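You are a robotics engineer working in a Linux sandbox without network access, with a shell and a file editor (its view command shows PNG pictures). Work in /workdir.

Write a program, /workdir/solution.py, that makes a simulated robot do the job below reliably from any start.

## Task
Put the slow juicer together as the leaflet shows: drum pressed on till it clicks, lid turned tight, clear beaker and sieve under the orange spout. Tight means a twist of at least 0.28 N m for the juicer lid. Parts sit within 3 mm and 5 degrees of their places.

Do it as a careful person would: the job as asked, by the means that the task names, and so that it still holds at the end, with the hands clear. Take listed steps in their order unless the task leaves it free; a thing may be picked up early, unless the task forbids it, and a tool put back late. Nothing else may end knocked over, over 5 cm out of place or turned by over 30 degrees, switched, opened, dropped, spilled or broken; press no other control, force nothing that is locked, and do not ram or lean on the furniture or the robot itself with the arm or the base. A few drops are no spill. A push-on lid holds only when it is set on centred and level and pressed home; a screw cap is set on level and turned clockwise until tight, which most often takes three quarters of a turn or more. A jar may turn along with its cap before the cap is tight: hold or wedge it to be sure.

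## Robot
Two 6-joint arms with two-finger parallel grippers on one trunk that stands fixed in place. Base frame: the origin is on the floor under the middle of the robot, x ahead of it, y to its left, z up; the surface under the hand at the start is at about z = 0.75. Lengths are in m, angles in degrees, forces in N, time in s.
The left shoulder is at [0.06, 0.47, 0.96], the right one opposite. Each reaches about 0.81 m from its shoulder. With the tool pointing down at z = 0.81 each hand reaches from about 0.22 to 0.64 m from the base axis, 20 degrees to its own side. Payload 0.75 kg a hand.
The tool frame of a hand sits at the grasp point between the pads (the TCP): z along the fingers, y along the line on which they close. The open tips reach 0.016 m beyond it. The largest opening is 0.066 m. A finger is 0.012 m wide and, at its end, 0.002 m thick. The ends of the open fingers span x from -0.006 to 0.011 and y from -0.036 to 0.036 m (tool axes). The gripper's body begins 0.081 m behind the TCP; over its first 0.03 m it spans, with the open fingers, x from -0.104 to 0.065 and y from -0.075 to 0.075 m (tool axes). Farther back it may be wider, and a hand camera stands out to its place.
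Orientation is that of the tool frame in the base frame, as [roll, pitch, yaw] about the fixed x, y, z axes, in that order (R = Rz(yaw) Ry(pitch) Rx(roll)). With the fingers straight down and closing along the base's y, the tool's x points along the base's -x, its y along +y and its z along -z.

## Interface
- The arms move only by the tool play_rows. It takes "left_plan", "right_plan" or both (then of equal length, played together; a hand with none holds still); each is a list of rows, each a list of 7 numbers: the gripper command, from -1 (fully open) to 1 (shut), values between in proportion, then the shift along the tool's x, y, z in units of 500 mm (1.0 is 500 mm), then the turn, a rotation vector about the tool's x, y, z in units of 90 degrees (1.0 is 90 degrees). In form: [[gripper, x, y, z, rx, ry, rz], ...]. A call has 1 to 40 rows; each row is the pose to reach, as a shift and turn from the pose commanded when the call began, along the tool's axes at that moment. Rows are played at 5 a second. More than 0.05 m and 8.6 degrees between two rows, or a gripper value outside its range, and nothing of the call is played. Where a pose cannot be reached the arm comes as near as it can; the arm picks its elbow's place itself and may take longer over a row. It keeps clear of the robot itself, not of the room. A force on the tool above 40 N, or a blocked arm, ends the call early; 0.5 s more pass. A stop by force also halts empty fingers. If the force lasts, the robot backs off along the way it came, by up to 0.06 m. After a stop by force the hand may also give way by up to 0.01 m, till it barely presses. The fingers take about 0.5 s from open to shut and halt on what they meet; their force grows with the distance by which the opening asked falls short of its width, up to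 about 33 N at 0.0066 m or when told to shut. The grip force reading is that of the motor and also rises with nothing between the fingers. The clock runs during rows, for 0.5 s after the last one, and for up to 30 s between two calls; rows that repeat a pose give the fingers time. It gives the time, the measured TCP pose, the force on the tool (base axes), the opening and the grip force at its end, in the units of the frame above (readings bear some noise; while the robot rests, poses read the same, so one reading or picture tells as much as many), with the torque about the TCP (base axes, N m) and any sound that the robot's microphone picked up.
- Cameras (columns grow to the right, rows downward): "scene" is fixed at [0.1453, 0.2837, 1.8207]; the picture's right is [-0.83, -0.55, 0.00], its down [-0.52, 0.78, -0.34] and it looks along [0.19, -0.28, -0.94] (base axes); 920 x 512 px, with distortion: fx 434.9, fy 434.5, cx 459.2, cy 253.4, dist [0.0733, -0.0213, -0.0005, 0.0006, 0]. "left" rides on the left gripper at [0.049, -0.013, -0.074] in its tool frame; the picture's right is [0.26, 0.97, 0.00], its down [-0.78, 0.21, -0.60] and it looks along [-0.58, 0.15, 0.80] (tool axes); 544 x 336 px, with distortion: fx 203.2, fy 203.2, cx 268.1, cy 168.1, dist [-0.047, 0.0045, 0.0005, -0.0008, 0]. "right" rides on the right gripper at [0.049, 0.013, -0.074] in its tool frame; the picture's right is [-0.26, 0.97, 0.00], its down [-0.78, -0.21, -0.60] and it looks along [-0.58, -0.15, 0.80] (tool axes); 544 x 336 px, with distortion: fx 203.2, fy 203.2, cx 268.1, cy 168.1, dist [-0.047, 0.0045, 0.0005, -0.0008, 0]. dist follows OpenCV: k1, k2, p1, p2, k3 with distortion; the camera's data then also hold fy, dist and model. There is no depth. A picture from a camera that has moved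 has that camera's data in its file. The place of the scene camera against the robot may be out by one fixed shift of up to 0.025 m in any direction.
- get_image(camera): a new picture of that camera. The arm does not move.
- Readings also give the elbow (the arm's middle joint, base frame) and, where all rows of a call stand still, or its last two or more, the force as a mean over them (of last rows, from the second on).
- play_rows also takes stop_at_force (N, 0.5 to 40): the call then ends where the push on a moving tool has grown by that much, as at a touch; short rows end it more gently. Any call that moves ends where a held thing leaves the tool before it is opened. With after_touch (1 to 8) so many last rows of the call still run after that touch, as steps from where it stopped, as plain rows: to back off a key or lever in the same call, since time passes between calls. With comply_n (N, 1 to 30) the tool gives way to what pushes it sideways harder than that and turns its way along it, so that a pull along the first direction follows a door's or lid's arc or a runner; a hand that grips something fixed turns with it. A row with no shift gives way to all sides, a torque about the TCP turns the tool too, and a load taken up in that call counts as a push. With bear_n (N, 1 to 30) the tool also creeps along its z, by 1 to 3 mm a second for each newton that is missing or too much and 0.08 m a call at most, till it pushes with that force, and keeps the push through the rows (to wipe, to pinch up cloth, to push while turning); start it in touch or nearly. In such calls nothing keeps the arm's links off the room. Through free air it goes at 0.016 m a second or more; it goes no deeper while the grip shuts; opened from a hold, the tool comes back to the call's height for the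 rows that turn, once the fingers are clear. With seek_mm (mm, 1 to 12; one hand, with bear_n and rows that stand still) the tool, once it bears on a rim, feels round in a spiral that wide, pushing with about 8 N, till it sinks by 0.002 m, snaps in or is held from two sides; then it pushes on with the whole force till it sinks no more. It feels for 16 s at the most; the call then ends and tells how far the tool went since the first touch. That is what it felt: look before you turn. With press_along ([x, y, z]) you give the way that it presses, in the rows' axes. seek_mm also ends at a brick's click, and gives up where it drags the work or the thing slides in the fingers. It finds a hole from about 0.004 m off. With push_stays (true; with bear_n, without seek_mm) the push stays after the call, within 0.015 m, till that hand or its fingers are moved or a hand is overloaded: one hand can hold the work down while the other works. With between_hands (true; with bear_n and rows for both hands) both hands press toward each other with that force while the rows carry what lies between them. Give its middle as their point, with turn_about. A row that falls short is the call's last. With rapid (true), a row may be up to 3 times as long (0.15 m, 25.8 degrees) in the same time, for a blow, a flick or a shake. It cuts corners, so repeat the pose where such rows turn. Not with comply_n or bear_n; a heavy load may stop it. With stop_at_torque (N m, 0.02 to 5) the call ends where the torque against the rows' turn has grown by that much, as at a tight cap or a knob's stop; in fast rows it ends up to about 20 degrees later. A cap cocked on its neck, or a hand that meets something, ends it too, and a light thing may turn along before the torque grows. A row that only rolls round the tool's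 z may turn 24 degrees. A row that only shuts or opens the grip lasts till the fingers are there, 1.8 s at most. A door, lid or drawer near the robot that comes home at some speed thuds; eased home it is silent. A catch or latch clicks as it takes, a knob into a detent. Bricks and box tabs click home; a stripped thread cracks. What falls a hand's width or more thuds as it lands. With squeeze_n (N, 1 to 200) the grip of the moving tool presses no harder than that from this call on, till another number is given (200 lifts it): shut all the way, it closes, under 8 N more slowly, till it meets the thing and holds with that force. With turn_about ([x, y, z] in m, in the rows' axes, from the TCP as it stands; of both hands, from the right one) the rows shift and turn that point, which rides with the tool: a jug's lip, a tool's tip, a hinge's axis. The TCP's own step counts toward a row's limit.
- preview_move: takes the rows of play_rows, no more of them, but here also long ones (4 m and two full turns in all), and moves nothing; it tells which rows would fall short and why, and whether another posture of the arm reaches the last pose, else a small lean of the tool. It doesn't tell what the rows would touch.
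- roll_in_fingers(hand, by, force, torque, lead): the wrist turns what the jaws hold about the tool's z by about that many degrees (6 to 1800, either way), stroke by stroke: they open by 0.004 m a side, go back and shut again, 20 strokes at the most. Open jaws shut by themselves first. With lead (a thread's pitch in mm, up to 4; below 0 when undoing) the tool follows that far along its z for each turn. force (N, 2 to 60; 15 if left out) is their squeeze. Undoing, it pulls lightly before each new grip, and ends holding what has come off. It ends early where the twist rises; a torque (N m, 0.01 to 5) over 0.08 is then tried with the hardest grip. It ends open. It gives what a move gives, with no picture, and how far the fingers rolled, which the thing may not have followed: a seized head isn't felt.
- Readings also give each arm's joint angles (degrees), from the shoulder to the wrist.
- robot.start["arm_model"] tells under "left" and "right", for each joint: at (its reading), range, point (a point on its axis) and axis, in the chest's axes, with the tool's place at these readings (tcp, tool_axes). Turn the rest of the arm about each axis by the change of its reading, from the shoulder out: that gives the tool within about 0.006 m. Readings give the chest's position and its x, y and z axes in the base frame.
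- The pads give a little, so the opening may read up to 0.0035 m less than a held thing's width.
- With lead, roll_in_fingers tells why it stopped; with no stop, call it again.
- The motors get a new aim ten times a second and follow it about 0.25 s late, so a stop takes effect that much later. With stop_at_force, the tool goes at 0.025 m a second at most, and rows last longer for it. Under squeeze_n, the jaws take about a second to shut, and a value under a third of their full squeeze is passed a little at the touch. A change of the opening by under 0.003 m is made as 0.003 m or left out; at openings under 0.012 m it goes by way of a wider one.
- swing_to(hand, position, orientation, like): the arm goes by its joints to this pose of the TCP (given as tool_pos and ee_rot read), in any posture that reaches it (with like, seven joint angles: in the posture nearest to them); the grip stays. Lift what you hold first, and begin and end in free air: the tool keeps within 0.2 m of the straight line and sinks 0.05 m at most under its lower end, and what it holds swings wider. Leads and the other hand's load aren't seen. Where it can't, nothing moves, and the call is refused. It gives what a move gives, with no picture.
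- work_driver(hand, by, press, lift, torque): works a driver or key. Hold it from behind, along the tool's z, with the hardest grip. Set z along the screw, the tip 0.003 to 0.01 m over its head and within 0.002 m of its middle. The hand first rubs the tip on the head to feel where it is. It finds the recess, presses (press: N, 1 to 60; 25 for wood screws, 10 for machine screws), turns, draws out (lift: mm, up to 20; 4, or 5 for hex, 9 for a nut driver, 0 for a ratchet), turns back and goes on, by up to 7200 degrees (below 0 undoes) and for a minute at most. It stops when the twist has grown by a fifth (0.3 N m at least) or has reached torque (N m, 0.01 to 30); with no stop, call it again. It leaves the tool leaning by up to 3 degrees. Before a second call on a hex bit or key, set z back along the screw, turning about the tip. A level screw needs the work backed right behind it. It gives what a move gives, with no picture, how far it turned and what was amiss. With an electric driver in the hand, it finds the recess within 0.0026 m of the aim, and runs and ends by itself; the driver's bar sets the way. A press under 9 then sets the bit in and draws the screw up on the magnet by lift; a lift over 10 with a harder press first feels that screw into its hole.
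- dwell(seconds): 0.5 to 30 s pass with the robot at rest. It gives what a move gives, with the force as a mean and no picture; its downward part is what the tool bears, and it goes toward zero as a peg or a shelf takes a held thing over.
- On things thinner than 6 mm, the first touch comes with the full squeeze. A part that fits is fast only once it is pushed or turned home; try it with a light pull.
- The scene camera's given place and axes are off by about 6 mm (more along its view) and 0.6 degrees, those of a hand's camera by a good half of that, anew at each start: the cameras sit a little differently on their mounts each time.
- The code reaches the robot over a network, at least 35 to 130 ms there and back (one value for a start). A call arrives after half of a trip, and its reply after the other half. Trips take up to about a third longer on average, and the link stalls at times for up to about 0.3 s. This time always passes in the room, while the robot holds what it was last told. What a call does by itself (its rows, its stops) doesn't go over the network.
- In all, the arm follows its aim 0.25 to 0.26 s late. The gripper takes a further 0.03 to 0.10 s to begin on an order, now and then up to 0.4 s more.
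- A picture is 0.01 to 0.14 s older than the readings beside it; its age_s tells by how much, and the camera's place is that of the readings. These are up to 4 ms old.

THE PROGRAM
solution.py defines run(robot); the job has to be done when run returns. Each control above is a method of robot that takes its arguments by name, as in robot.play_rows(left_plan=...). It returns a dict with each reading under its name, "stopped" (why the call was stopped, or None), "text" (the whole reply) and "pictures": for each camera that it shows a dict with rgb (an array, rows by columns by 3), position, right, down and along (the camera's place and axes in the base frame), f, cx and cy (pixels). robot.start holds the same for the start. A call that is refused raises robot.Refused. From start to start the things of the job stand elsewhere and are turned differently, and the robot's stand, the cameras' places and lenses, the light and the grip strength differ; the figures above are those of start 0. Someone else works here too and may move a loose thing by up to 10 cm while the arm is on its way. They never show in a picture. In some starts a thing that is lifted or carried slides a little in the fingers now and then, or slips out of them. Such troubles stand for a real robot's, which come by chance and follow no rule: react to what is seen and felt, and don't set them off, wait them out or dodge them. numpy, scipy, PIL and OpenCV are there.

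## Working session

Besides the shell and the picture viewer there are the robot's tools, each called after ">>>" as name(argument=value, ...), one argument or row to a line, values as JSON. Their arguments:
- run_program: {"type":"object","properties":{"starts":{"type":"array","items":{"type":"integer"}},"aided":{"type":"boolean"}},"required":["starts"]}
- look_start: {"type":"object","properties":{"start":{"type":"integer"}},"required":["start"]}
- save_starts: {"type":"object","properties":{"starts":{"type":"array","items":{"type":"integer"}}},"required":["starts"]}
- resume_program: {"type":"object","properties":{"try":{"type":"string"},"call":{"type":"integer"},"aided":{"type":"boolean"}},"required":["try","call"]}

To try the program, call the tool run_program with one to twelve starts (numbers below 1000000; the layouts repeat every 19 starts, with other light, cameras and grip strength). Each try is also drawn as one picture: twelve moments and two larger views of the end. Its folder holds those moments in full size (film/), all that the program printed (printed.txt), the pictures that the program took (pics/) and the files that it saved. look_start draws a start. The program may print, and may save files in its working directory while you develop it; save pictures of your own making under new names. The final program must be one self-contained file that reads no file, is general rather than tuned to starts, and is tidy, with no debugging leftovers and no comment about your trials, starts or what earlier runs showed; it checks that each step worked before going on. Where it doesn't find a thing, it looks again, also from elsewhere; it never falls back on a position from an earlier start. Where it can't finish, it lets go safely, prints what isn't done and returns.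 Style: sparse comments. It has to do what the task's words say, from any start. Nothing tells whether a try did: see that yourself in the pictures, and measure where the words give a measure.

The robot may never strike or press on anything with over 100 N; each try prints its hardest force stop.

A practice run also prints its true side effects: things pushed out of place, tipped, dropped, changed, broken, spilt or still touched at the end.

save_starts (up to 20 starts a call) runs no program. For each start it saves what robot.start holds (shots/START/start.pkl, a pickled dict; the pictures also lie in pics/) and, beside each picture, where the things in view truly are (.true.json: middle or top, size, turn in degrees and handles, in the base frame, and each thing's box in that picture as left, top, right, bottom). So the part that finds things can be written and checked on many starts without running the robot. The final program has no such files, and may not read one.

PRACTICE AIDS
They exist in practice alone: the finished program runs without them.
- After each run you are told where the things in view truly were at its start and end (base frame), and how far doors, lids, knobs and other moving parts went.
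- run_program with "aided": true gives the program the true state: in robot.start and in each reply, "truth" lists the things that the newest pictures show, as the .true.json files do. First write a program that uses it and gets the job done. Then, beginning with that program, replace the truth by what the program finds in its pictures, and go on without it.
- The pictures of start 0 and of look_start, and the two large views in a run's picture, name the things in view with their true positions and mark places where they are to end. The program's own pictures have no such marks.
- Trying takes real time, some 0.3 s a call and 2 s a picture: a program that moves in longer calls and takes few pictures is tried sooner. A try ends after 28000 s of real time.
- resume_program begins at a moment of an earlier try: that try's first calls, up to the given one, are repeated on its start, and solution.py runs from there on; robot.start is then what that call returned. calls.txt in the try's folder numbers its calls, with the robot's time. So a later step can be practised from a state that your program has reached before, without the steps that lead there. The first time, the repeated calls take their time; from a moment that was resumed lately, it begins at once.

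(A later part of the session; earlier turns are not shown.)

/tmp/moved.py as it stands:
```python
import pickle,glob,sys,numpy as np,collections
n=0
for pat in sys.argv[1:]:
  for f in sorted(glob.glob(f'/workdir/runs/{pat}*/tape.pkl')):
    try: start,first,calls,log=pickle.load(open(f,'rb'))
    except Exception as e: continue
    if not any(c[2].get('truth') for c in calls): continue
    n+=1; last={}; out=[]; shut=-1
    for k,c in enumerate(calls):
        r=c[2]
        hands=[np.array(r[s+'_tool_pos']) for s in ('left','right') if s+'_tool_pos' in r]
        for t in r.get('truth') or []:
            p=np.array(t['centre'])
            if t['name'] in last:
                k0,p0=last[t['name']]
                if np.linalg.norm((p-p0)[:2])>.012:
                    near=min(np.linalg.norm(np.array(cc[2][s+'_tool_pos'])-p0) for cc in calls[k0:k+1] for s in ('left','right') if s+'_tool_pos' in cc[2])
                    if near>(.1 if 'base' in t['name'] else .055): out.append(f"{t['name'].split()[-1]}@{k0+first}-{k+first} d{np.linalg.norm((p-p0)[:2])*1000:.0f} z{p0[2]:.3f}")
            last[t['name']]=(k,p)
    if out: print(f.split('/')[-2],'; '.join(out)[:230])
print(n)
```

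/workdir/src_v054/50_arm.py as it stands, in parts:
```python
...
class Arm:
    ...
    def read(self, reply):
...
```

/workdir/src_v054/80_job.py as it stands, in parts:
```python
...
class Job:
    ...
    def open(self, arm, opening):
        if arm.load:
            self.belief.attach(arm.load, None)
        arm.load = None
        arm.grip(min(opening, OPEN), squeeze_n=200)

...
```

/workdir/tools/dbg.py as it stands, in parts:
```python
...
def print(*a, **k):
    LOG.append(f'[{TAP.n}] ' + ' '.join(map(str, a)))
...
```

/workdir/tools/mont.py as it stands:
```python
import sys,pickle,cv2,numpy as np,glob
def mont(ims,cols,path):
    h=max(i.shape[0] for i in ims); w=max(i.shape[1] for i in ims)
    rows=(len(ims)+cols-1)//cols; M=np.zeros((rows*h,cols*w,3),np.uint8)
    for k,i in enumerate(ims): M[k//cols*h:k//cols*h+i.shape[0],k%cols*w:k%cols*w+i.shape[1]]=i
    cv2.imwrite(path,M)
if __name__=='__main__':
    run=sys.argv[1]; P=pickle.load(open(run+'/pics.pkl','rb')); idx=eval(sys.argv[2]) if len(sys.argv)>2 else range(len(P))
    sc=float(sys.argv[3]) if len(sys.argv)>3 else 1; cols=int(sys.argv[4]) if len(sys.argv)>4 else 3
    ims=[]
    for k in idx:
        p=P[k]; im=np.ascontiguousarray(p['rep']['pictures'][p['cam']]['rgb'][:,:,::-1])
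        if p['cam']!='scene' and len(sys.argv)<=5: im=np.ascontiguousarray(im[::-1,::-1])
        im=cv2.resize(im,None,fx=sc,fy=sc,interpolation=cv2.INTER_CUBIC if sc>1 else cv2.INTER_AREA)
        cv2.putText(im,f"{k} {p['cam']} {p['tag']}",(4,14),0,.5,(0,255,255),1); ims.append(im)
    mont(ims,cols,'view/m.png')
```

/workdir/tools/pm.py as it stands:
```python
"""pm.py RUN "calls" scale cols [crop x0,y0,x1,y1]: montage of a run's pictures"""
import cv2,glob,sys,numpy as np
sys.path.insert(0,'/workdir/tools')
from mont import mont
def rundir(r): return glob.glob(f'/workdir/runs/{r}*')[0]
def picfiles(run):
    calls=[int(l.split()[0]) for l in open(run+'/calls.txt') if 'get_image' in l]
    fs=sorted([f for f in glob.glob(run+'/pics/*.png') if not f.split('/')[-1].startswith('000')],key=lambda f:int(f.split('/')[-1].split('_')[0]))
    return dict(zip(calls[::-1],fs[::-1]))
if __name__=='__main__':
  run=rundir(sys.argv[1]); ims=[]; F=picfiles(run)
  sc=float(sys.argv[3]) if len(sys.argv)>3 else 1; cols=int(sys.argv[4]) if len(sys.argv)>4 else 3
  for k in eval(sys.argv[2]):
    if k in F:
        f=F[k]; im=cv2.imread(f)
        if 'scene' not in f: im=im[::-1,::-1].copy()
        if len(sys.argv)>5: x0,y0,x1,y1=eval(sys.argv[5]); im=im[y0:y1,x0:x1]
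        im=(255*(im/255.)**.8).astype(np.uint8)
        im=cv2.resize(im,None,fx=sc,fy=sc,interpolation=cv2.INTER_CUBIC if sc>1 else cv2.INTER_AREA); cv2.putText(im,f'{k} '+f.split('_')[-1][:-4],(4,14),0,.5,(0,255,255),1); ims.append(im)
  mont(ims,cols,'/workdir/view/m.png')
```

```bash
cd /workdir && sed -i 's/near=min(\(np.linalg.*\))$/near=min([\1]+[9])/' /tmp/moved.py && sed -i 's/for cc in calls\[k0:k+1\]/for cc in calls[max(k0-1,0):k+1]/' /tmp/moved.py && python3 /tmp/moved.py 018 019 032 037 041 054
```

```text
018_start26 straw@1-1 d59 z0.858; straw@1-2 d56 z0.858; straw@2-2 d59 z0.858; straw@8-9 d56 z0.858; straw@9-9 d59 z0.858; ball@11-12 d45 z0.779; ball@15-16 d45 z0.767; ball@18-18 d21 z0.779; ball@18-19 d21 z0.767; ball@19-19 d21 z0.779; ball@
019_start29 ball@11-12 d45 z0.779; ball@15-16 d45 z0.767; ball@16-16 d21 z0.779; ball@16-17 d21 z0.767; ball@17-17 d21 z0.779; ball@17-18 d21 z0.767; ball@18-18 d21 z0.779; ball@18-19 d21 z0.767; ball@19-19 d21 z0.779; ball@19-20 d21 z0.767; 
019_start30 ball@11-12 d45 z0.779; ball@15-17 d45 z0.767; biscuit@89-89 d52 z0.761; biscuit@89-90 d52 z0.761; biscuit@90-90 d52 z0.761; biscuit@90-91 d52 z0.761; biscuit@91-91 d52 z0.761; biscuit@91-92 d52 z0.761; biscuit@92-92 d52 z0.761; bi
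019_start31 straw@1-1 d56 z0.858; straw@1-2 d59 z0.858; straw@2-2 d56 z0.858; straw@2-3 d59 z0.858; straw@9-9 d56 z0.858; ball@11-14 d45 z0.779; straw@9-16 d56 z0.858; straw@16-16 d56 z0.858; ball@15-17 d45 z0.767; ball@23-23 d21 z0.779; ball
019_start32 ball@0-10 d45 z0.779; base@16-17 d43 z0.813; ball@15-17 d45 z0.767; ball@21-21 d37 z0.779; ball@21-22 d37 z0.779; ball@22-22 d37 z0.779; ball@22-23 d37 z0.779; ball@23-23 d20 z0.779; ball@23-23 d19 z0.767; ball@23-24 d37 z0.779; b
019_start33 straw@1-1 d56 z0.858; straw@1-2 d56 z0.858; straw@2-2 d56 z0.858; straw@2-3 d56 z0.858; straw@9-9 d56 z0.858; straw@9-16 d56 z0.858; straw@16-16 d56 z0.858; ball@15-17 d45 z0.767; ball@23-23 d21 z0.779; ball@23-24 d21 z0.767; ball
019_start34 straw@6-6 d56 z0.858; straw@6-6 d59 z0.858; straw@7-7 d56 z0.858; straw@7-7 d59 z0.858; straw@8-8 d56 z0.858; straw@8-8 d59 z0.858
019_start35 straw@0-0 d59 z0.858; straw@0-1 d56 z0.858; straw@1-1 d59 z0.858; straw@1-2 d56 z0.858; straw@2-2 d59 z0.858; straw@8-9 d56 z0.858; straw@9-9 d59 z0.858; straw@9-10 d56 z0.858; ball@16-16 d21 z0.779; ball@16-17 d21 z0.767; ball@17
019_start36 straw@1-1 d56 z0.858; straw@1-1 d60 z0.858; straw@1-2 d14 z0.858; straw@2-2 d56 z0.858; straw@2-2 d60 z0.858; straw@2-3 d14 z0.858; straw@9-9 d56 z0.858; straw@9-9 d60 z0.858; ball@11-12 d45 z0.779; straw@9-16 d14 z0.858; straw@16
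019_start37 straw@1-1 d56 z0.858; straw@1-2 d56 z0.858; straw@2-2 d56 z0.858; straw@2-3 d56 z0.858; straw@9-9 d56 z0.858; straw@9-16 d56 z0.858; straw@16-16 d56 z0.858; ball@15-17 d45 z0.767; ball@23-23 d21 z0.779; ball@23-24 d21 z0.767; ball
019_start38 ball@15-17 d45 z0.767; ball@23-23 d21 z0.779; ball@23-24 d21 z0.767; ball@24-24 d21 z0.779; ball@24-25 d21 z0.767; ball@25-25 d21 z0.779; ball@25-26 d21 z0.767; ball@26-26 d21 z0.779; ball@26-27 d21 z0.767; ball@27-27 d21 z0.779; 
032_start45 straw@1-1 d59 z0.858; straw@1-2 d56 z0.858; straw@2-2 d59 z0.858; straw@3-4 d14 z0.858; straw@4-5 d60 z0.858; straw@5-6 d56 z0.858; ball@15-16 d45 z0.767; ball@18-18 d21 z0.779; ball@18-19 d21 z0.767; ball@19-19 d21 z0.779; ball@1
032_start46 straw@0-0 d56 z0.858; straw@0-1 d56 z0.858; straw@1-1 d56 z0.858; straw@1-1 d59 z0.858; straw@1-1 d61 z0.858; straw@1-2 d60 z0.858; straw@2-2 d56 z0.858; straw@2-2 d59 z0.858; straw@2-2 d61 z0.858; straw@2-3 d13 z0.858; straw@8-9 
032_start47 ball@0-10 d45 z0.779; ball@15-16 d45 z0.767; ball@16-16 d21 z0.779; ball@16-17 d21 z0.767; ball@17-17 d21 z0.779; ball@17-18 d21 z0.767; ball@18-18 d21 z0.779; ball@18-19 d21 z0.767; ball@19-19 d21 z0.779; ball@19-20 d21 z0.767; b
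032_start48 straw@6-6 d59 z0.858; straw@6-6 d13 z0.858; straw@6-7 d60 z0.858; straw@7-7 d59 z0.858; straw@7-8 d56 z0.858; straw@8-8 d59 z0.858; straw@8-9 d56 z0.858; straw@9-9 d59 z0.858; ball@18-19 d45 z0.779; ball@19-20 d45 z0.767; base@22-
032_start49 ball@11-12 d45 z0.779; ball@15-17 d45 z0.767; ball@23-23 d21 z0.779; ball@23-24 d21 z0.767; ball@24-24 d21 z0.779; ball@24-25 d21 z0.767; biscuit@93-93 d52 z0.761; biscuit@93-94 d52 z0.761; biscuit@94-94 d52 z0.761; biscuit@94-95 
032_start50 straw@0-0 d56 z0.858; straw@0-1 d56 z0.858; straw@1-1 d56 z0.858; straw@1-2 d59 z0.858; straw@2-2 d56 z0.858; straw@2-3 d59 z0.858; straw@9-9 d56 z0.858; ball@11-14 d45 z0.779; straw@9-16 d56 z0.858; straw@16-16 d56 z0.858; ball@1
032_start51 ball@11-14 d45 z0.779; ball@15-17 d45 z0.767; base@52-53 d57 z0.813; biscuit@120-120 d52 z0.761; biscuit@120-121 d52 z0.761; biscuit@121-121 d52 z0.761; biscuit@121-122 d52 z0.761; biscuit@122-122 d52 z0.761; biscuit@122-123 d52 z
032_start52 straw@1-1 d56 z0.858; straw@1-2 d56 z0.858; straw@2-2 d56 z0.858; straw@2-7 d56 z0.858; straw@13-13 d56 z0.858; straw@13-20 d56 z0.858; straw@20-20 d56 z0.858; ball@19-21 d45 z0.767; ball@27-27 d21 z0.779; ball@27-28 d21 z0.767; b
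032_start53 straw@2-3 d59 z0.858; straw@8-9 d56 z0.858; ball@11-14 d45 z0.779; ball@15-17 d45 z0.767; straw@59-60 d56 z0.858; straw@68-85 d56 z0.858; biscuit@86-86 d52 z0.761; biscuit@86-87 d52 z0.761; biscuit@87-87 d52 z0.761; biscuit@87-88 
032_start54 straw@0-0 d59 z0.858; straw@0-1 d56 z0.858; straw@1-1 d59 z0.858; straw@1-2 d56 z0.858; straw@2-2 d59 z0.858; straw@2-6 d56 z0.858; straw@6-6 d56 z0.858; straw@6-6 d59 z0.858; straw@6-6 d61 z0.858; straw@6-7 d60 z0.858; straw@7-7 
032_start55 straw@1-1 d13 z0.858; straw@1-2 d13 z0.858; straw@2-2 d56 z0.858; straw@2-6 d59 z0.858; straw@6-6 d56 z0.858; straw@6-6 d60 z0.858; straw@6-7 d13 z0.858; straw@7-7 d56 z0.858; straw@7-7 d60 z0.858; straw@7-8 d13 z0.858; straw@8-8 
032_start56 straw@1-1 d56 z0.858; straw@1-2 d56 z0.858; straw@2-2 d13 z0.858; straw@2-3 d13 z0.858; straw@9-9 d13 z0.858; ball@11-14 d45 z0.779; straw@9-16 d13 z0.858; straw@16-16 d56 z0.858; ball@15-17 d45 z0.767; ball@23-23 d21 z0.779; ball
037_start55 straw@1-1 d13 z0.858; straw@1-2 d13 z0.858; straw@2-2 d56 z0.858; straw@2-7 d59 z0.858; straw@13-13 d56 z0.858; ball@15-16 d45 z0.779; straw@13-20 d59 z0.858; straw@20-20 d56 z0.858; ball@19-21 d45 z0.767; straw@20-57 d59 z0.858; 
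037_start57 ball@15-17 d45 z0.767; ball@23-23 d21 z0.779; ball@23-24 d21 z0.767; ball@24-24 d21 z0.779; ball@24-25 d21 z0.767; ball@25-25 d21 z0.779; ball@25-26 d21 z0.767; ball@26-26 d21 z0.779; ball@26-27 d21 z0.767; ball@27-27 d21 z0.779; 
037_start58 ball@15-17 d45 z0.767; biscuit@86-86 d52 z0.761; biscuit@86-87 d52 z0.761; biscuit@87-87 d52 z0.761; biscuit@87-88 d52 z0.761; biscuit@88-88 d52 z0.761; biscuit@88-89 d52 z0.761; biscuit@89-89 d52 z0.761; biscuit@89-90 d52 z0.761;
037_start59 straw@0-0 d56 z0.858; straw@0-1 d56 z0.858; straw@1-1 d56 z0.858; straw@1-2 d56 z0.858; straw@2-2 d56 z0.858; straw@8-9 d56 z0.858; ball@15-17 d45 z0.767; ball@23-23 d21 z0.779; ball@23-24 d21 z0.767; ball@24-24 d21 z0.779; ball@2
037_start60 straw@1-1 d56 z0.858; straw@1-2 d56 z0.858; straw@2-2 d56 z0.858; straw@8-9 d56 z0.858; straw@9-9 d56 z0.858; straw@9-9 d59 z0.858; ball@0-10 d45 z0.779; ball@15-16 d45 z0.767; ball@20-20 d21 z0.779; ball@20-21 d21 z0.767; ball@21
037_start61 straw@0-0 d56 z0.858; straw@0-1 d56 z0.858; straw@1-1 d56 z0.858; straw@1-1 d59 z0.858; straw@2-2 d56 z0.858; straw@2-2 d59 z0.858; straw@2-3 d59 z0.858; straw@8-9 d56 z0.858; straw@9-9 d56 z0.858; ball@11-12 d45 z0.779; straw@9-1
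037_start62 straw@6-6 d56 z0.858; straw@6-6 d59 z0.858; straw@6-6 d61 z0.858; straw@6-7 d60 z0.858; straw@7-7 d56 z0.858; straw@7-7 d59 z0.858; straw@8-8 d56 z0.858; straw@8-8 d59 z0.858; straw@8-8 d61 z0.858; straw@8-9 d60 z0.858; straw@9-9 
037_start63 ball@11-12 d45 z0.779; ball@15-16 d45 z0.767; ball@18-18 d21 z0.779; ball@18-19 d21 z0.767; ball@19-19 d21 z0.779; ball@19-20 d21 z0.767; ball@22-22 d21 z0.779; ball@22-23 d21 z0.767; ball@23-23 d21 z0.779; ball@23-24 d21 z0.767; 
037_start64 straw@1-1 d59 z0.858; straw@1-2 d56 z0.858; straw@2-2 d59 z0.858; straw@8-9 d56 z0.858; straw@9-9 d59 z0.858; ball@15-16 d45 z0.767; ball@18-18 d21 z0.779; ball@18-19 d21 z0.767; ball@20-20 d21 z0.779; ball@20-21 d21 z0.767; ball@
037_start65 straw@0-0 d56 z0.858; straw@0-0 d59 z0.858; straw@0-0 d61 z0.858; straw@0-1 d60 z0.858; straw@1-1 d56 z0.858; straw@1-1 d59 z0.858; straw@2-2 d56 z0.858; straw@2-2 d59 z0.858; straw@2-6 d59 z0.858; straw@6-6 d56 z0.858; straw@6-6 
037_start66 ball@0-10 d45 z0.779; base@15-16 d83 z0.813; ball@15-16 d45 z0.767; ball@16-16 d21 z0.779; ball@16-17 d21 z0.767; ball@17-17 d21 z0.779; ball@17-20 d21 z0.767; biscuit@85-85 d52 z0.761; biscuit@85-86 d52 z0.761; biscuit@86-86 d52 
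037_start67 ball@11-12 d45 z0.779; ball@15-16 d45 z0.767; ball@16-16 d21 z0.779; ball@16-17 d21 z0.767; ball@17-17 d21 z0.779; ball@17-18 d21 z0.767; ball@18-18 d21 z0.779; ball@18-19 d21 z0.767; ball@19-19 d21 z0.779; ball@19-20 d21 z0.767; 
041_start68 ball@18-19 d45 z0.779; ball@22-24 d45 z0.767; ball@31-31 d21 z0.779; ball@31-32 d21 z0.767; ball@32-32 d21 z0.779; ball@32-33 d21 z0.767; ball@33-33 d21 z0.779; ball@33-34 d21 z0.767; ball@34-34 d21 z0.779; ball@34-35 d21 z0.767; 
041_start69 straw@0-0 d56 z0.858; straw@0-1 d56 z0.858; straw@1-1 d56 z0.858; straw@1-4 d59 z0.858; straw@4-4 d56 z0.858; straw@4-5 d59 z0.858; straw@9-9 d56 z0.858; straw@9-10 d59 z0.858; straw@16-16 d56 z0.858; ball@18-21 d45 z0.779; straw@
041_start70 straw@10-10 d13 z0.858; straw@10-11 d13 z0.858; straw@11-11 d13 z0.858; straw@11-12 d13 z0.858; straw@12-12 d13 z0.858; straw@12-13 d13 z0.858; straw@13-13 d13 z0.858; straw@13-14 d13 z0.858; straw@14-14 d13 z0.858; straw@14-15 d1
041_start71 straw@1-1 d56 z0.858; straw@1-4 d56 z0.858; straw@4-4 d56 z0.858; straw@4-5 d56 z0.858; straw@9-9 d56 z0.858; straw@9-10 d56 z0.858; straw@16-16 d56 z0.858; ball@0-17 d45 z0.779; straw@16-23 d56 z0.858; straw@23-23 d56 z0.858; bal
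041_start72 straw@1-2 d59 z0.858; straw@3-4 d56 z0.858; straw@9-10 d56 z0.858; straw@10-10 d13 z0.858; straw@10-11 d13 z0.858; straw@11-11 d13 z0.858; straw@11-12 d13 z0.858; straw@12-12 d13 z0.858; straw@12-13 d13 z0.858; straw@13-13 d13 z0.
041_start73 straw@1-1 d59 z0.858; straw@2-2 d14 z0.858; straw@2-3 d14 z0.858; straw@3-3 d14 z0.858; straw@3-4 d60 z0.858; straw@4-4 d59 z0.858; straw@4-5 d56 z0.858; straw@5-5 d59 z0.858; straw@5-6 d56 z0.858; straw@6-6 d59 z0.858; straw@6-7 
041_start74 straw@1-1 d56 z0.858; straw@1-4 d56 z0.858; straw@4-4 d56 z0.858; straw@4-9 d56 z0.858; straw@9-9 d56 z0.858; straw@9-16 d56 z0.858; straw@16-16 d56 z0.858; ball@18-19 d45 z0.779; straw@16-23 d56 z0.858; straw@23-23 d56 z0.858; ba
041_start75 straw@1-1 d56 z0.858; straw@1-4 d56 z0.858; straw@4-4 d56 z0.858; straw@4-9 d56 z0.858; straw@9-9 d56 z0.858; straw@9-10 d56 z0.858; straw@16-16 d56 z0.858; ball@0-17 d45 z0.779; straw@16-23 d56 z0.858; straw@23-23 d56 z0.858; bal
041_start76 ball@17-18 d45 z0.779; ball@18-24 d45 z0.767; ball@30-30 d21 z0.779; ball@30-31 d21 z0.767; ball@31-31 d21 z0.779; ball@31-32 d21 z0.767; ball@32-32 d21 z0.779; ball@32-33 d21 z0.767; ball@33-33 d21 z0.779; ball@33-34 d21 z0.767; 
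041_start77 ball@22-24 d45 z0.767; base@58-59 d47 z0.813; biscuit@129-129 d52 z0.761; biscuit@129-130 d52 z0.761; biscuit@130-130 d52 z0.761; biscuit@130-131 d52 z0.761; biscuit@131-131 d52 z0.761; biscuit@131-132 d52 z0.761; biscuit@132-132 
041_start78 straw@1-1 d56 z0.858; straw@3-4 d56 z0.858; straw@9-10 d56 z0.858; straw@15-16 d56 z0.858; ball@0-17 d45 z0.779; ball@22-24 d45 z0.767; ball@30-30 d21 z0.779; ball@30-31 d21 z0.767; ball@31-31 d21 z0.779; ball@31-32 d21 z0.767; ba
041_start79 straw@0-0 d56 z0.858; straw@0-1 d56 z0.858; straw@1-1 d56 z0.858; straw@3-4 d56 z0.858; straw@4-4 d56 z0.858; straw@4-5 d56 z0.858; straw@9-9 d56 z0.858; straw@15-16 d56 z0.858; straw@16-16 d56 z0.858; straw@16-16 d59 z0.858; ball
054_start100 straw@1-2 d59 z0.858; straw@3-4 d56 z0.858; straw@9-10 d56 z0.858; straw@15-16 d56 z0.858; ball@17-18 d45 z0.779; ball@19-21 d45 z0.767; ball@21-22 d60 z0.779; ball@22-72 d60 z0.767; straw@75-76 d56 z0.858; straw@86-101 d56 z0.858
054_start101 ball@22-23 d45 z0.767; ball@25-25 d21 z0.779; ball@25-26 d21 z0.767; ball@26-26 d21 z0.779; ball@26-27 d21 z0.767; ball@29-29 d21 z0.779; ball@29-30 d21 z0.767; ball@30-30 d21 z0.779; ball@30-31 d21 z0.767; ball@31-31 d21 z0.779; 
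054_start102 straw@0-0 d59 z0.858; straw@0-1 d56 z0.858; straw@1-1 d59 z0.858; straw@2-2 d56 z0.858; straw@2-2 d60 z0.858; straw@2-8 d14 z0.858; straw@8-8 d14 z0.858; straw@8-9 d14 z0.858; straw@9-9 d14 z0.858; straw@9-10 d14 z0.858; straw@16-
054_start103 ball@0-0 d45 z0.779; straw@1-1 d54 z0.858; straw@1-2 d54 z0.858; straw@3-4 d56 z0.858; straw@4-4 d56 z0.858; straw@4-4 d59 z0.858; straw@4-4 d61 z0.858; straw@4-5 d60 z0.858; straw@5-5 d56 z0.858; straw@5-6 d56 z0.858; straw@6-6 d
054_start104 ball@17-18 d45 z0.779; ball@19-20 d45 z0.767; ball@21-21 d60 z0.779; ball@21-24 d60 z0.767; ball@24-24 d21 z0.779; ball@24-25 d21 z0.767; biscuit@108-108 d52 z0.761; biscuit@108-109 d52 z0.761; biscuit@109-109 d52 z0.761; biscuit@
054_start105 base@22-23 d72 z0.813; ball@22-23 d45 z0.767; ball@23-23 d21 z0.779; ball@23-24 d21 z0.767; ball@24-24 d21 z0.779; ball@24-27 d21 z0.767; biscuit@93-93 d52 z0.761; biscuit@93-94 d52 z0.761; biscuit@94-94 d52 z0.761; biscuit@94-95 
054_start106 ball@18-19 d45 z0.779; ball@22-24 d45 z0.767; ball@30-30 d21 z0.779; ball@30-31 d21 z0.767; ball@31-31 d21 z0.779; ball@31-32 d21 z0.767; ball@32-32 d21 z0.779; ball@32-33 d21 z0.767; ball@33-33 d21 z0.779; ball@33-34 d21 z0.767; 
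054_start107 straw@1-1 d13 z0.858; straw@1-4 d13 z0.858; straw@4-4 d56 z0.858; straw@4-9 d56 z0.858; straw@9-9 d56 z0.858; straw@9-10 d56 z0.858; straw@16-16 d13 z0.858; ball@21-22 d60 z0.779; straw@16-23 d13 z0.858; straw@23-23 d13 z0.858; ba
054_start96 ball@22-24 d45 z0.767; biscuit@103-103 d52 z0.761; biscuit@103-104 d52 z0.761; biscuit@104-104 d52 z0.761; biscuit@104-105 d52 z0.761; biscuit@105-105 d52 z0.761; biscuit@105-106 d52 z0.761; biscuit@106-106 d52 z0.761; biscuit@106
054_start97 straw@1-1 d56 z0.858; straw@3-4 d56 z0.858; straw@9-10 d59 z0.858; straw@15-16 d56 z0.858; ball@22-28 d45 z0.767; ball@30-30 d21 z0.779; ball@30-31 d21 z0.767; ball@31-31 d21 z0.779; ball@31-32 d21 z0.767; ball@32-32 d21 z0.779; b
054_start98 straw@1-1 d56 z0.858; straw@3-4 d56 z0.858; straw@4-4 d56 z0.858; straw@4-5 d56 z0.858; straw@5-5 d56 z0.858; straw@5-6 d56 z0.858; straw@6-6 d56 z0.858; straw@6-7 d56 z0.858; straw@7-7 d56 z0.858; straw@7-8 d56 z0.858; straw@8-8 
054_start99 straw@1-1 d56 z0.858; straw@1-1 d59 z0.858; straw@1-2 d59 z0.858; straw@3-4 d56 z0.858; straw@4-4 d56 z0.858; straw@4-4 d59 z0.858; straw@9-9 d56 z0.858; straw@9-9 d59 z0.858; straw@9-10 d59 z0.858; straw@15-16 d56 z0.858; straw@1
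59
```

```bash
cd /workdir && sed -i "s/            p=np.array(t\['centre'\])/            if t['name'].split()[-1] not in ('base','cage','beaker','sieve','seal','strainer','auger','cone','pusher','drum','lid','tray') or t['name'].endswith('cone') and 'feed' not in t['name']: continue\n            p=np.array(t['centre'])/" /tmp/moved.py && python3 /tmp/moved.py 018 019 032 037 041 054 | cut -c1-200 | head -50
```

```text
018_start26 cage@220-221 d232 z0.807
019_start32 base@16-17 d43 z0.813
019_start36 beaker@62-63 d43 z0.786
032_start45 cage@238-239 d224 z0.806
032_start46 strainer@265-266 d329 z0.811
032_start48 base@22-23 d82 z0.813
032_start51 base@52-53 d57 z0.813
032_start52 base@56-57 d88 z0.813
037_start55 strainer@267-268 d328 z0.809
037_start58 strainer@261-262 d340 z0.811
037_start60 strainer@275-276 d318 z0.810
037_start61 drum@143-144 d63 z0.779
037_start62 beaker@98-99 d30 z0.786
037_start66 base@15-16 d83 z0.813
037_start67 cage@246-247 d231 z0.806
041_start73 cone@282-283 d14 z0.771
041_start74 strainer@299-300 d337 z0.809
041_start77 base@58-59 d47 z0.813
041_start78 base@58-59 d79 z0.813
054_start100 cage@245-246 d223 z0.804
054_start102 cage@248-249 d224 z0.808
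054_start103 strainer@282-283 d331 z0.809
054_start105 base@22-23 d72 z0.813; cage@231-232 d232 z0.807; auger@324-325 d462 z0.149
054_start96 cage@251-252 d236 z0.804
054_start98 strainer@280-281 d319 z0.812
054_start99 strainer@284-285 d343 z0.813
59
```

```bash
cd /workdir && cat runs/054_start98/printed.txt | cut -c1-200; awk -F'[][]' '$2>=342 && $2<=400' runs/054_start98/log.txt | grep -v "fit " | cut -c1-200 | head -50
```

```text
[375] Lid: the base is not where it was.
[465] The lid is tight: 1.31 N m after 108 degrees.
[531] The juicer is put together.
[342]   SEATED auger belief [0.6, 0.8, -0.1] 0.6 true [-1.0, -0.0, -0.0] 0 yaw 34.0
[342] == [342] before lid  cpu 116
[342]   choose lid left [inf, 35.0, 0.0, -130.0, -60.0]
[342]   choose lid right [0.2, 35.0, 0.0, 10.0, 60.0]
[343]      move r 15 by [12.6, -200.3, -79.7] miss [0.6, -0.2, 0.0] F [0.9, -0.1, 0.4] w 65.8 
[345]      move r 3 by [18.9, 4.2, -28.7] miss [-2.2, -0.6, -1.4] F [-2.3, -1.3, -1.3] w 65.8 
[347]      move r 2 by [4.0, 0.6, -1.1] miss [1.0, -0.3, 0.8] F [-0.2, -0.5, 0.8] w 65.8 
[348]      move r 1 by [-1.0, 0.3, -0.8] miss [0.7, 0.3, -0.3] F [1.0, 0.2, -0.5] w 65.8 
[349]      move r 8 by [19.3, 4.1, -30.7] miss [-1.5, 1.0, 0.3] F [-0.1, -1.5, -0.3] w 65.8 
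[350]      move r 1 by [1.5, -1.0, -0.3] miss [-1.2, -0.4, -1.6] F [-0.3, -0.1, -0.4] w 65.8 
[351]      move r 1 by [1.2, 0.4, 1.6] miss [0.0, 2.5, 0.8] F [-0.7, -0.3, 0.4] w 65.8 
[352]      move r 1 by [-0.0, -2.5, -0.8] miss [-0.9, -0.1, -0.4] F [0.7, 0.5, -2.1] w 65.8 
[353]   held 44.7
[354]      move r 6 by [1.1, -0.3, 25.6] miss [0.4, 1.3, -1.0] F [3.8, 2.7, -1.9] w 44.7 
[355]     watch lid belief [61.4, -202.7, -111.7] 0.6 true [62.6, -203.9, -112.0] 0 yaw 3.0
[356]      move r 24 by [-60.6, 185.8, 181.8] miss [2.3, -2.1, -2.5] F [0.7, 1.2, -1.5] w 44.7 
[357]     watch lid belief [-3.4, -12.7, 67.6] 0.2 true [-4.8, -13.1, 68.0] 0 yaw 53.0
[358]      move r 4 by [3.0, 12.7, -17.5] miss [-0.0, -1.0, -0.5] F [0.4, -0.6, -0.7] w 44.7  off [0.0, -1.5, 49.5]
[359]     watch lid belief [0.4, -1.2, 49.6] 0.2 true [-1.0, -1.0, 49.0] 1 yaw 53.0
[360]      move r 1 by [-0.1, 1.1, -3.6] miss [-0.2, -2.0, -1.2] F [-2.7, -4.6, -3.8] w 44.7  off [-0.2, -2.7, 44.7]
[361]      move r 1 by [0.2, 2.0, 1.2] miss [0.7, -0.3, -0.8] F [-0.3, -0.1, -1.5] w 44.7  off [0.7, -0.9, 45.1]
[362]      move r 3 by [-0.8, 0.3, -6.1] miss [-0.4, -0.6, -1.4] F [-2.3, -4.1, -3.0] w 44.7  off [-0.7, -1.3, 37.7]
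[363]      move r 2 by [0.4, 0.6, -4.6] miss [-0.9, -0.2, -0.8] F [0.6, -0.8, -2.3] w 44.7  off [-1.3, -0.6, 32.3]
[364]      move r 2 by [0.8, 0.2, -5.2] miss [-0.6, 0.2, -0.8] F [3.0, 4.1, -1.1] w 44.7  off [-0.8, 0.2, 26.3]
[365]      move r 2 by [0.5, -0.2, -5.2] miss [-0.4, -0.2, 0.0] F [0.5, 0.2, -1.9] w 44.7  off [-0.4, -0.3, 21.1]
[366]      move r 3 by [0.4, 0.2, -6.1] miss [-0.7, -0.9, 0.3] F [-1.8, -1.6, -1.1] w 44.7  off [-0.6, -1.0, 15.3]
[367]     watch lid belief [-0.5, -0.6, 15.1] 0.3 true [-2.0, -1.0, 15.0] 0 yaw 53.0
[368]      move r 1 by [0.8, 0.3, -1.1] miss [-1.0, -0.1, 0.2] F [0.6, 2.5, -1.6] w 44.7  off [-0.9, -0.3, 14.2]
[369]      move r 1 by [1.0, 0.1, -0.2] miss [-0.9, 0.2, 0.3] F [0.6, 1.8, -1.2] w 44.7  off [-1.1, 0.4, 14.3]
[370]      move r 1 by [0.9, -0.2, -0.3] miss [-0.5, -0.9, -0.5] F [-2.0, -3.1, -2.8] w 44.7  off [-0.6, -1.3, 13.5]
[371]      move r 1 by [0.5, 0.9, 0.5] miss [-0.3, -0.1, 0.6] F [1.2, 1.7, -1.4] w 44.7  off [-0.1, -0.0, 14.6]
[372]      move r 2 by [0.2, 0.1, -4.9] miss [-0.0, -0.8, -0.8] F [-2.7, -2.5, -1.7] w 44.7  off [-0.1, -0.9, 8.9]
[373]      move r 2 by [-0.0, 0.8, -4.0] miss [0.6, -0.1, 0.1] F [0.7, 1.6, -1.5] w 44.7  off [0.8, -0.1, 5.0]
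[374]      move r 2 by [-0.7, 0.1, -5.0] miss [1.1, 0.8, 2.4] F [0.0, -0.6, 0.4] w 44.7  off [1.5, 1.5, 2.4]
[375] Lid: the base is not where it was.
[376]      move r 9 by [0.4, -0.1, 29.9] miss [0.1, 1.1, -0.5] F [3.0, 5.6, -1.0] w 44.7  off [1.7, 2.9, 31.9]
[377]      move r 21 by [-105.0, -480.1, 97.1] miss [1.0, 0.0, 1.9] F [2.5, 0.3, 1.6] w 44.7 
[378]      move l 13 by [50.8, -329.8, -54.0] miss [0.5, -0.1, 0.6] F [-0.5, -1.1, -0.1] w 65.8 
[379]   LOCATED base [373.9, -8.8, 750.0] -1.2 ([0.373, -0.005, 0.813], [0.75, 0.876], -90.0, 0)
[380]      move l 13 by [-50.9, 331.2, 52.9] miss [1.0, 1.0, 2.5] F [1.3, 1.1, 1.6] w 65.8 
[382]      move r 16 by [147.6, 265.1, -237.9] miss [-0.3, 0.1, -0.5] F [1.0, 0.4, -0.9] w 44.7 
[383]      move r 6 by [-1.0, 0.3, -27.2] miss [-1.0, -0.4, -0.5] F [0.0, 0.7, -2.8] w 44.7 
[385]      move r 9 by [-25.8, -5.1, 41.1] miss [0.7, 0.2, 0.8] F [2.3, 1.6, -0.4] w 65.7 
[385] == [385] found  cpu 139
[386]      move r 11 by [-54.3, 162.9, 58.1] miss [-2.1, -0.5, 0.6] F [-1.3, -1.8, -1.4] w 65.7 
[388]      move r 6 by [36.1, -34.0, -17.2] miss [1.2, -0.1, -0.1] F [-1.5, -0.2, -1.0] w 65.7 
[389]   base at [ 0.375 -0.008  0.75 ] -1.1 ([0.373, -0.005, 0.813], [0.75, 0.876], -90.0, 0)
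[390]      move r 18 by [-102.4, -387.7, 180.3] miss [0.4, 0.7, 0.1] F [-1.6, 1.4, -1.5] w 65.7 
[391]      move l 17 by [75.0, -422.2, -182.1] miss [-0.9, 1.0, 0.3] F [-1.1, 0.1, 0.1] w 65.8 
[393]      move l 6 by [33.8, 21.7, -8.2] miss [-1.0, -0.2, -1.4] F [-1.0, 0.4, 0.1] w 65.8 
```

```bash
cd /workdir && awk -F'[][]' '$2==357 || $2==359 || $2==367 || $2==375' runs/054_start98/log.txt | grep "fit " | cut -c1-220; cat > /tmp/astray.py <<'E'
import re,glob,sys,collections,numpy as np
S=collections.defaultdict(list)
for pat in sys.argv[1:]:
  for f in sorted(glob.glob(f'/workdir/runs/{pat}*/log.txt')):
    L=open(f).read().split('\n'); fits=collections.defaultdict(list); k=0
    for l in L:
        m=re.match(r'\[(\d+)\]\s+(.*)',l)
        if not m: continue
        n,t=int(m[1]),m[2]
        if t.startswith('fit '):
            it=[(x[:6].strip(),float(re.search(r' (\d\.\d\d) d',x)[1])) for x in t[4:].split('; ')]
            fits[n].append(it)
        if t.startswith('held'): k=0
        if t.startswith('watch') or 'base is not where' in t:
            if fits[n]:
                best=max(enumerate(fits[n]),key=lambda e:e[1][0][1]-.05*e[0])[1]
                if k: S[best[0][0],min(k,4)].append((max([s for _,s in best[1:]]+[0]),f.split('/')[-2][:3]+'_'+f.split('/')[-2][9:]))
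            k+=1
for k in sorted(S):
    v=sorted(S[k]); print(k,len(v),'median',np.median([x[0] for x in v]),v[:4])
E
python3 /tmp/astray.py 041 054
```

```text
[357]    fit lid 0.49 d0.5; base 0.03 d0.6; clear  0.01 d0.6; sieve 0.24 d0.6; drum 0.30 d0.6; cage 0.44 d0.6; strain 0.25 d0.6; auger 0.13 d0.6
[357]    fit lid 0.50 d2.1; base 0.03 d0.7; clear  0.01 d0.7; sieve 0.24 d0.7; drum 0.30 d0.6; cage 0.44 d0.6; strain 0.25 d0.6; auger 0.13 d0.6
[357]    fit lid 0.50 d2.1; base 0.03 d0.6; clear  0.01 d0.6; sieve 0.24 d0.6; drum 0.30 d0.6; cage 0.44 d0.6; strain 0.25 d0.6; auger 0.13 d0.6
[359]    fit lid 0.49 d0.4; clear  0.11 d0.2; sieve 0.24 d0.2; drum 0.32 d0.2; cage 0.46 d0.2; strain 0.29 d0.2; auger 0.10 d0.1
[359]    fit lid 0.49 d0.5; clear  0.11 d0.2; sieve 0.24 d0.2; drum 0.33 d0.2; cage 0.46 d0.2; strain 0.29 d0.2; auger 0.10 d0.2
[359]    fit lid 0.49 d0.5; clear  0.11 d0.3; sieve 0.24 d0.2; drum 0.33 d0.2; cage 0.47 d0.1; strain 0.29 d0.2; auger 0.10 d0.1
[367]    fit lid 0.47 d0.3; base 0.14 d0.2; clear  0.11 d0.3; sieve 0.25 d0.4; drum 0.29 d0.4; cage 0.31 d0.4; strain 0.19 d0.4; auger 0.06 d0.5
[367]    fit lid 0.47 d0.4; base 0.15 d0.2; clear  0.13 d0.4; sieve 0.26 d0.4; drum 0.29 d0.3; cage 0.30 d0.3; strain 0.19 d0.3; auger 0.07 d0.4
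[367]    fit lid 0.47 d0.4; base 0.14 d0.2; clear  0.13 d0.3; sieve 0.25 d0.4; drum 0.29 d0.4; cage 0.30 d0.4; strain 0.19 d0.4; auger 0.06 d0.5
[375]    fit lid 0.46 d0.8; base 0.26 d0.3; clear  0.19 d0.3; sieve 0.19 d0.3; drum 0.25 d0.3; cage 0.26 d0.3; strain 0.18 d0.4; auger 0.03 d0.3
[375]    fit lid 0.46 d1.0; base 0.24 d0.3; clear  0.18 d0.3; sieve 0.19 d0.3; drum 0.25 d0.4; cage 0.26 d0.4; strain 0.18 d0.4; auger 0.03 d0.3
[375]    fit lid 0.46 d1.0; base 0.25 d0.4; clear  0.19 d0.4; sieve 0.19 d0.4; drum 0.25 d0.4; cage 0.26 d0.4; strain 0.18 d0.4; auger 0.03 d0.4
('auger', 1) 22 median 0.79 [(0.73, '041_77'), (0.74, '041_71'), (0.74, '054_98'), (0.77, '041_75')]
('auger', 2) 22 median 0.8 [(0.74, '054_99'), (0.75, '054_98'), (0.76, '041_71'), (0.77, '041_72')]
('auger', 3) 22 median 0.765 [(0.67, '041_71'), (0.68, '054_98'), (0.69, '041_77'), (0.71, '041_68')]
('auger', 4) 22 median 0.75 [(0.63, '041_77'), (0.65, '041_71'), (0.67, '041_68'), (0.69, '054_98')]
('black', 1) 24 median 0.81 [(0.57, '041_73'), (0.78, '054_98'), (0.79, '041_71'), (0.79, '054_107')]
('black', 2) 24 median 0.78 [(0.55, '041_73'), (0.73, '054_98'), (0.76, '041_71'), (0.76, '054_106')]
('black', 3) 24 median 0.785 [(0.52, '041_73'), (0.72, '054_98'), (0.73, '054_107'), (0.75, '041_71')]
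('cage 0', 1) 24 median 0.78 [(0.61, '054_106'), (0.65, '054_96'), (0.69, '054_100'), (0.73, '054_99')]
('cage 0', 2) 24 median 0.78 [(0.6, '054_96'), (0.66, '054_106'), (0.66, '054_99'), (0.67, '054_107')]
('cage 0', 3) 24 median 0.81 [(0.66, '041_75'), (0.69, '054_100'), (0.69, '054_99'), (0.71, '054_107')]
('cage 0', 4) 24 median 0.8049999999999999 [(0.64, '054_99'), (0.71, '054_100'), (0.71, '054_96'), (0.72, '041_75')]
('clear', 1) 24 median 0.62 [(0.56, '054_102'), (0.56, '054_104'), (0.56, '054_99'), (0.57, '041_74')]
('clear', 2) 24 median 0.635 [(0.55, '054_102'), (0.56, '054_104'), (0.57, '041_74'), (0.57, '054_106')]
('clear', 3) 24 median 0.625 [(0.59, '041_71'), (0.59, '054_102'), (0.59, '054_104'), (0.6, '041_68')]
('drum 0', 1) 28 median 0.725 [(0.49, '041_75'), (0.51, '041_75'), (0.51, '041_75'), (0.51, '054_104')]
('drum 0', 2) 28 median 0.735 [(0.47, '041_75'), (0.48, '041_75'), (0.48, '041_75'), (0.48, '041_75')]
('drum 0', 3) 28 median 0.72 [(0.45, '041_75'), (0.45, '041_75'), (0.5, '041_75'), (0.51, '041_75')]
('drum 0', 4) 52 median 0.645 [(0.48, '041_75'), (0.49, '041_75'), (0.49, '041_75'), (0.5, '041_75')]
('feed c', 1) 22 median 0.62 [(0.53, '054_101'), (0.54, '041_77'), (0.56, '041_71'), (0.57, '054_102')]
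('feed c', 2) 22 median 0.59 [(0.52, '041_77'), (0.54, '054_98'), (0.55, '041_71'), (0.56, '041_68')]
('feed c', 3) 22 median 0.565 [(0.5, '054_102'), (0.51, '041_75'), (0.51, '054_101'), (0.51, '054_107')]
('lid 0.', 1) 23 median 0.44 [(0.3, '054_107'), (0.3, '054_99'), (0.32, '041_74'), (0.33, '041_76')]
('lid 0.', 2) 23 median 0.47 [(0.35, '054_107'), (0.37, '041_77'), (0.37, '054_99'), (0.38, '054_102')]
('lid 0.', 3) 23 median 0.45 [(0.31, '054_98'), (0.31, '054_98'), (0.33, '054_107'), (0.37, '041_77')]
('lid 0.', 4) 23 median 0.49 [(0.26, '054_98'), (0.29, '054_98'), (0.3, '054_107'), (0.37, '054_104')]
('pusher', 1) 22 median 0.755 [(0.57, '041_68'), (0.61, '041_71'), (0.62, '041_77'), (0.68, '054_103')]
('pusher', 2) 22 median 0.775 [(0.69, '041_68'), (0.71, '041_71'), (0.71, '041_75'), (0.71, '054_98')]
('pusher', 3) 22 median 0.775 [(0.65, '041_68'), (0.68, '041_75'), (0.69, '054_103'), (0.7, '041_71')]
('pusher', 4) 24 median 0.69 [(0.56, '041_77'), (0.57, '041_68'), (0.57, '054_103'), (0.58, '041_74')]
('seal 0', 1) 24 median 0.74 [(0.58, '041_74'), (0.58, '041_75'), (0.67, '041_79'), (0.68, '054_99')]
('seal 0', 2) 24 median 0.715 [(0.52, '041_74'), (0.55, '041_75'), (0.65, '041_79'), (0.65, '054_98')]
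('seal 0', 3) 24 median 0.725 [(0.58, '041_75'), (0.59, '041_74'), (0.64, '041_79'), (0.64, '054_99')]
('seal 0', 4) 39 median 0.72 [(0.63, '041_75'), (0.64, '041_79'), (0.65, '041_74'), (0.65, '041_79')]
('sieve', 1) 24 median 0.685 [(0.58, '054_102'), (0.61, '041_75'), (0.61, '054_104'), (0.61, '054_106')]
('sieve', 2) 24 median 0.685 [(0.6, '041_68'), (0.62, '041_79'), (0.62, '054_104'), (0.62, '054_106')]
('sieve', 3) 24 median 0.68 [(0.61, '054_102'), (0.63, '041_68'), (0.63, '054_104'), (0.64, '054_106')]
('sieve', 4) 24 median 0.675 [(0.63, '054_102'), (0.64, '041_75'), (0.64, '054_99'), (0.65, '041_68')]
('strain', 1) 23 median 0.82 [(0.76, '041_71'), (0.76, '054_98'), (0.78, '054_101'), (0.79, '041_75')]
('strain', 2) 23 median 0.82 [(0.76, '054_98'), (0.77, '041_68'), (0.77, '041_71'), (0.78, '041_79')]
('strain', 3) 23 median 0.78 [(0.66, '041_77'), (0.69, '041_68'), (0.7, '041_72'), (0.72, '054_106')]
('strain', 4) 23 median 0.78 [(0.64, '041_77'), (0.65, '041_68'), (0.7, '041_72'), (0.71, '041_76')]
```

```bash
cd /workdir && python3 tools/pm.py 054_start98 "[357,359,367,375]" 1.2 2
```

```text
(no output)
```

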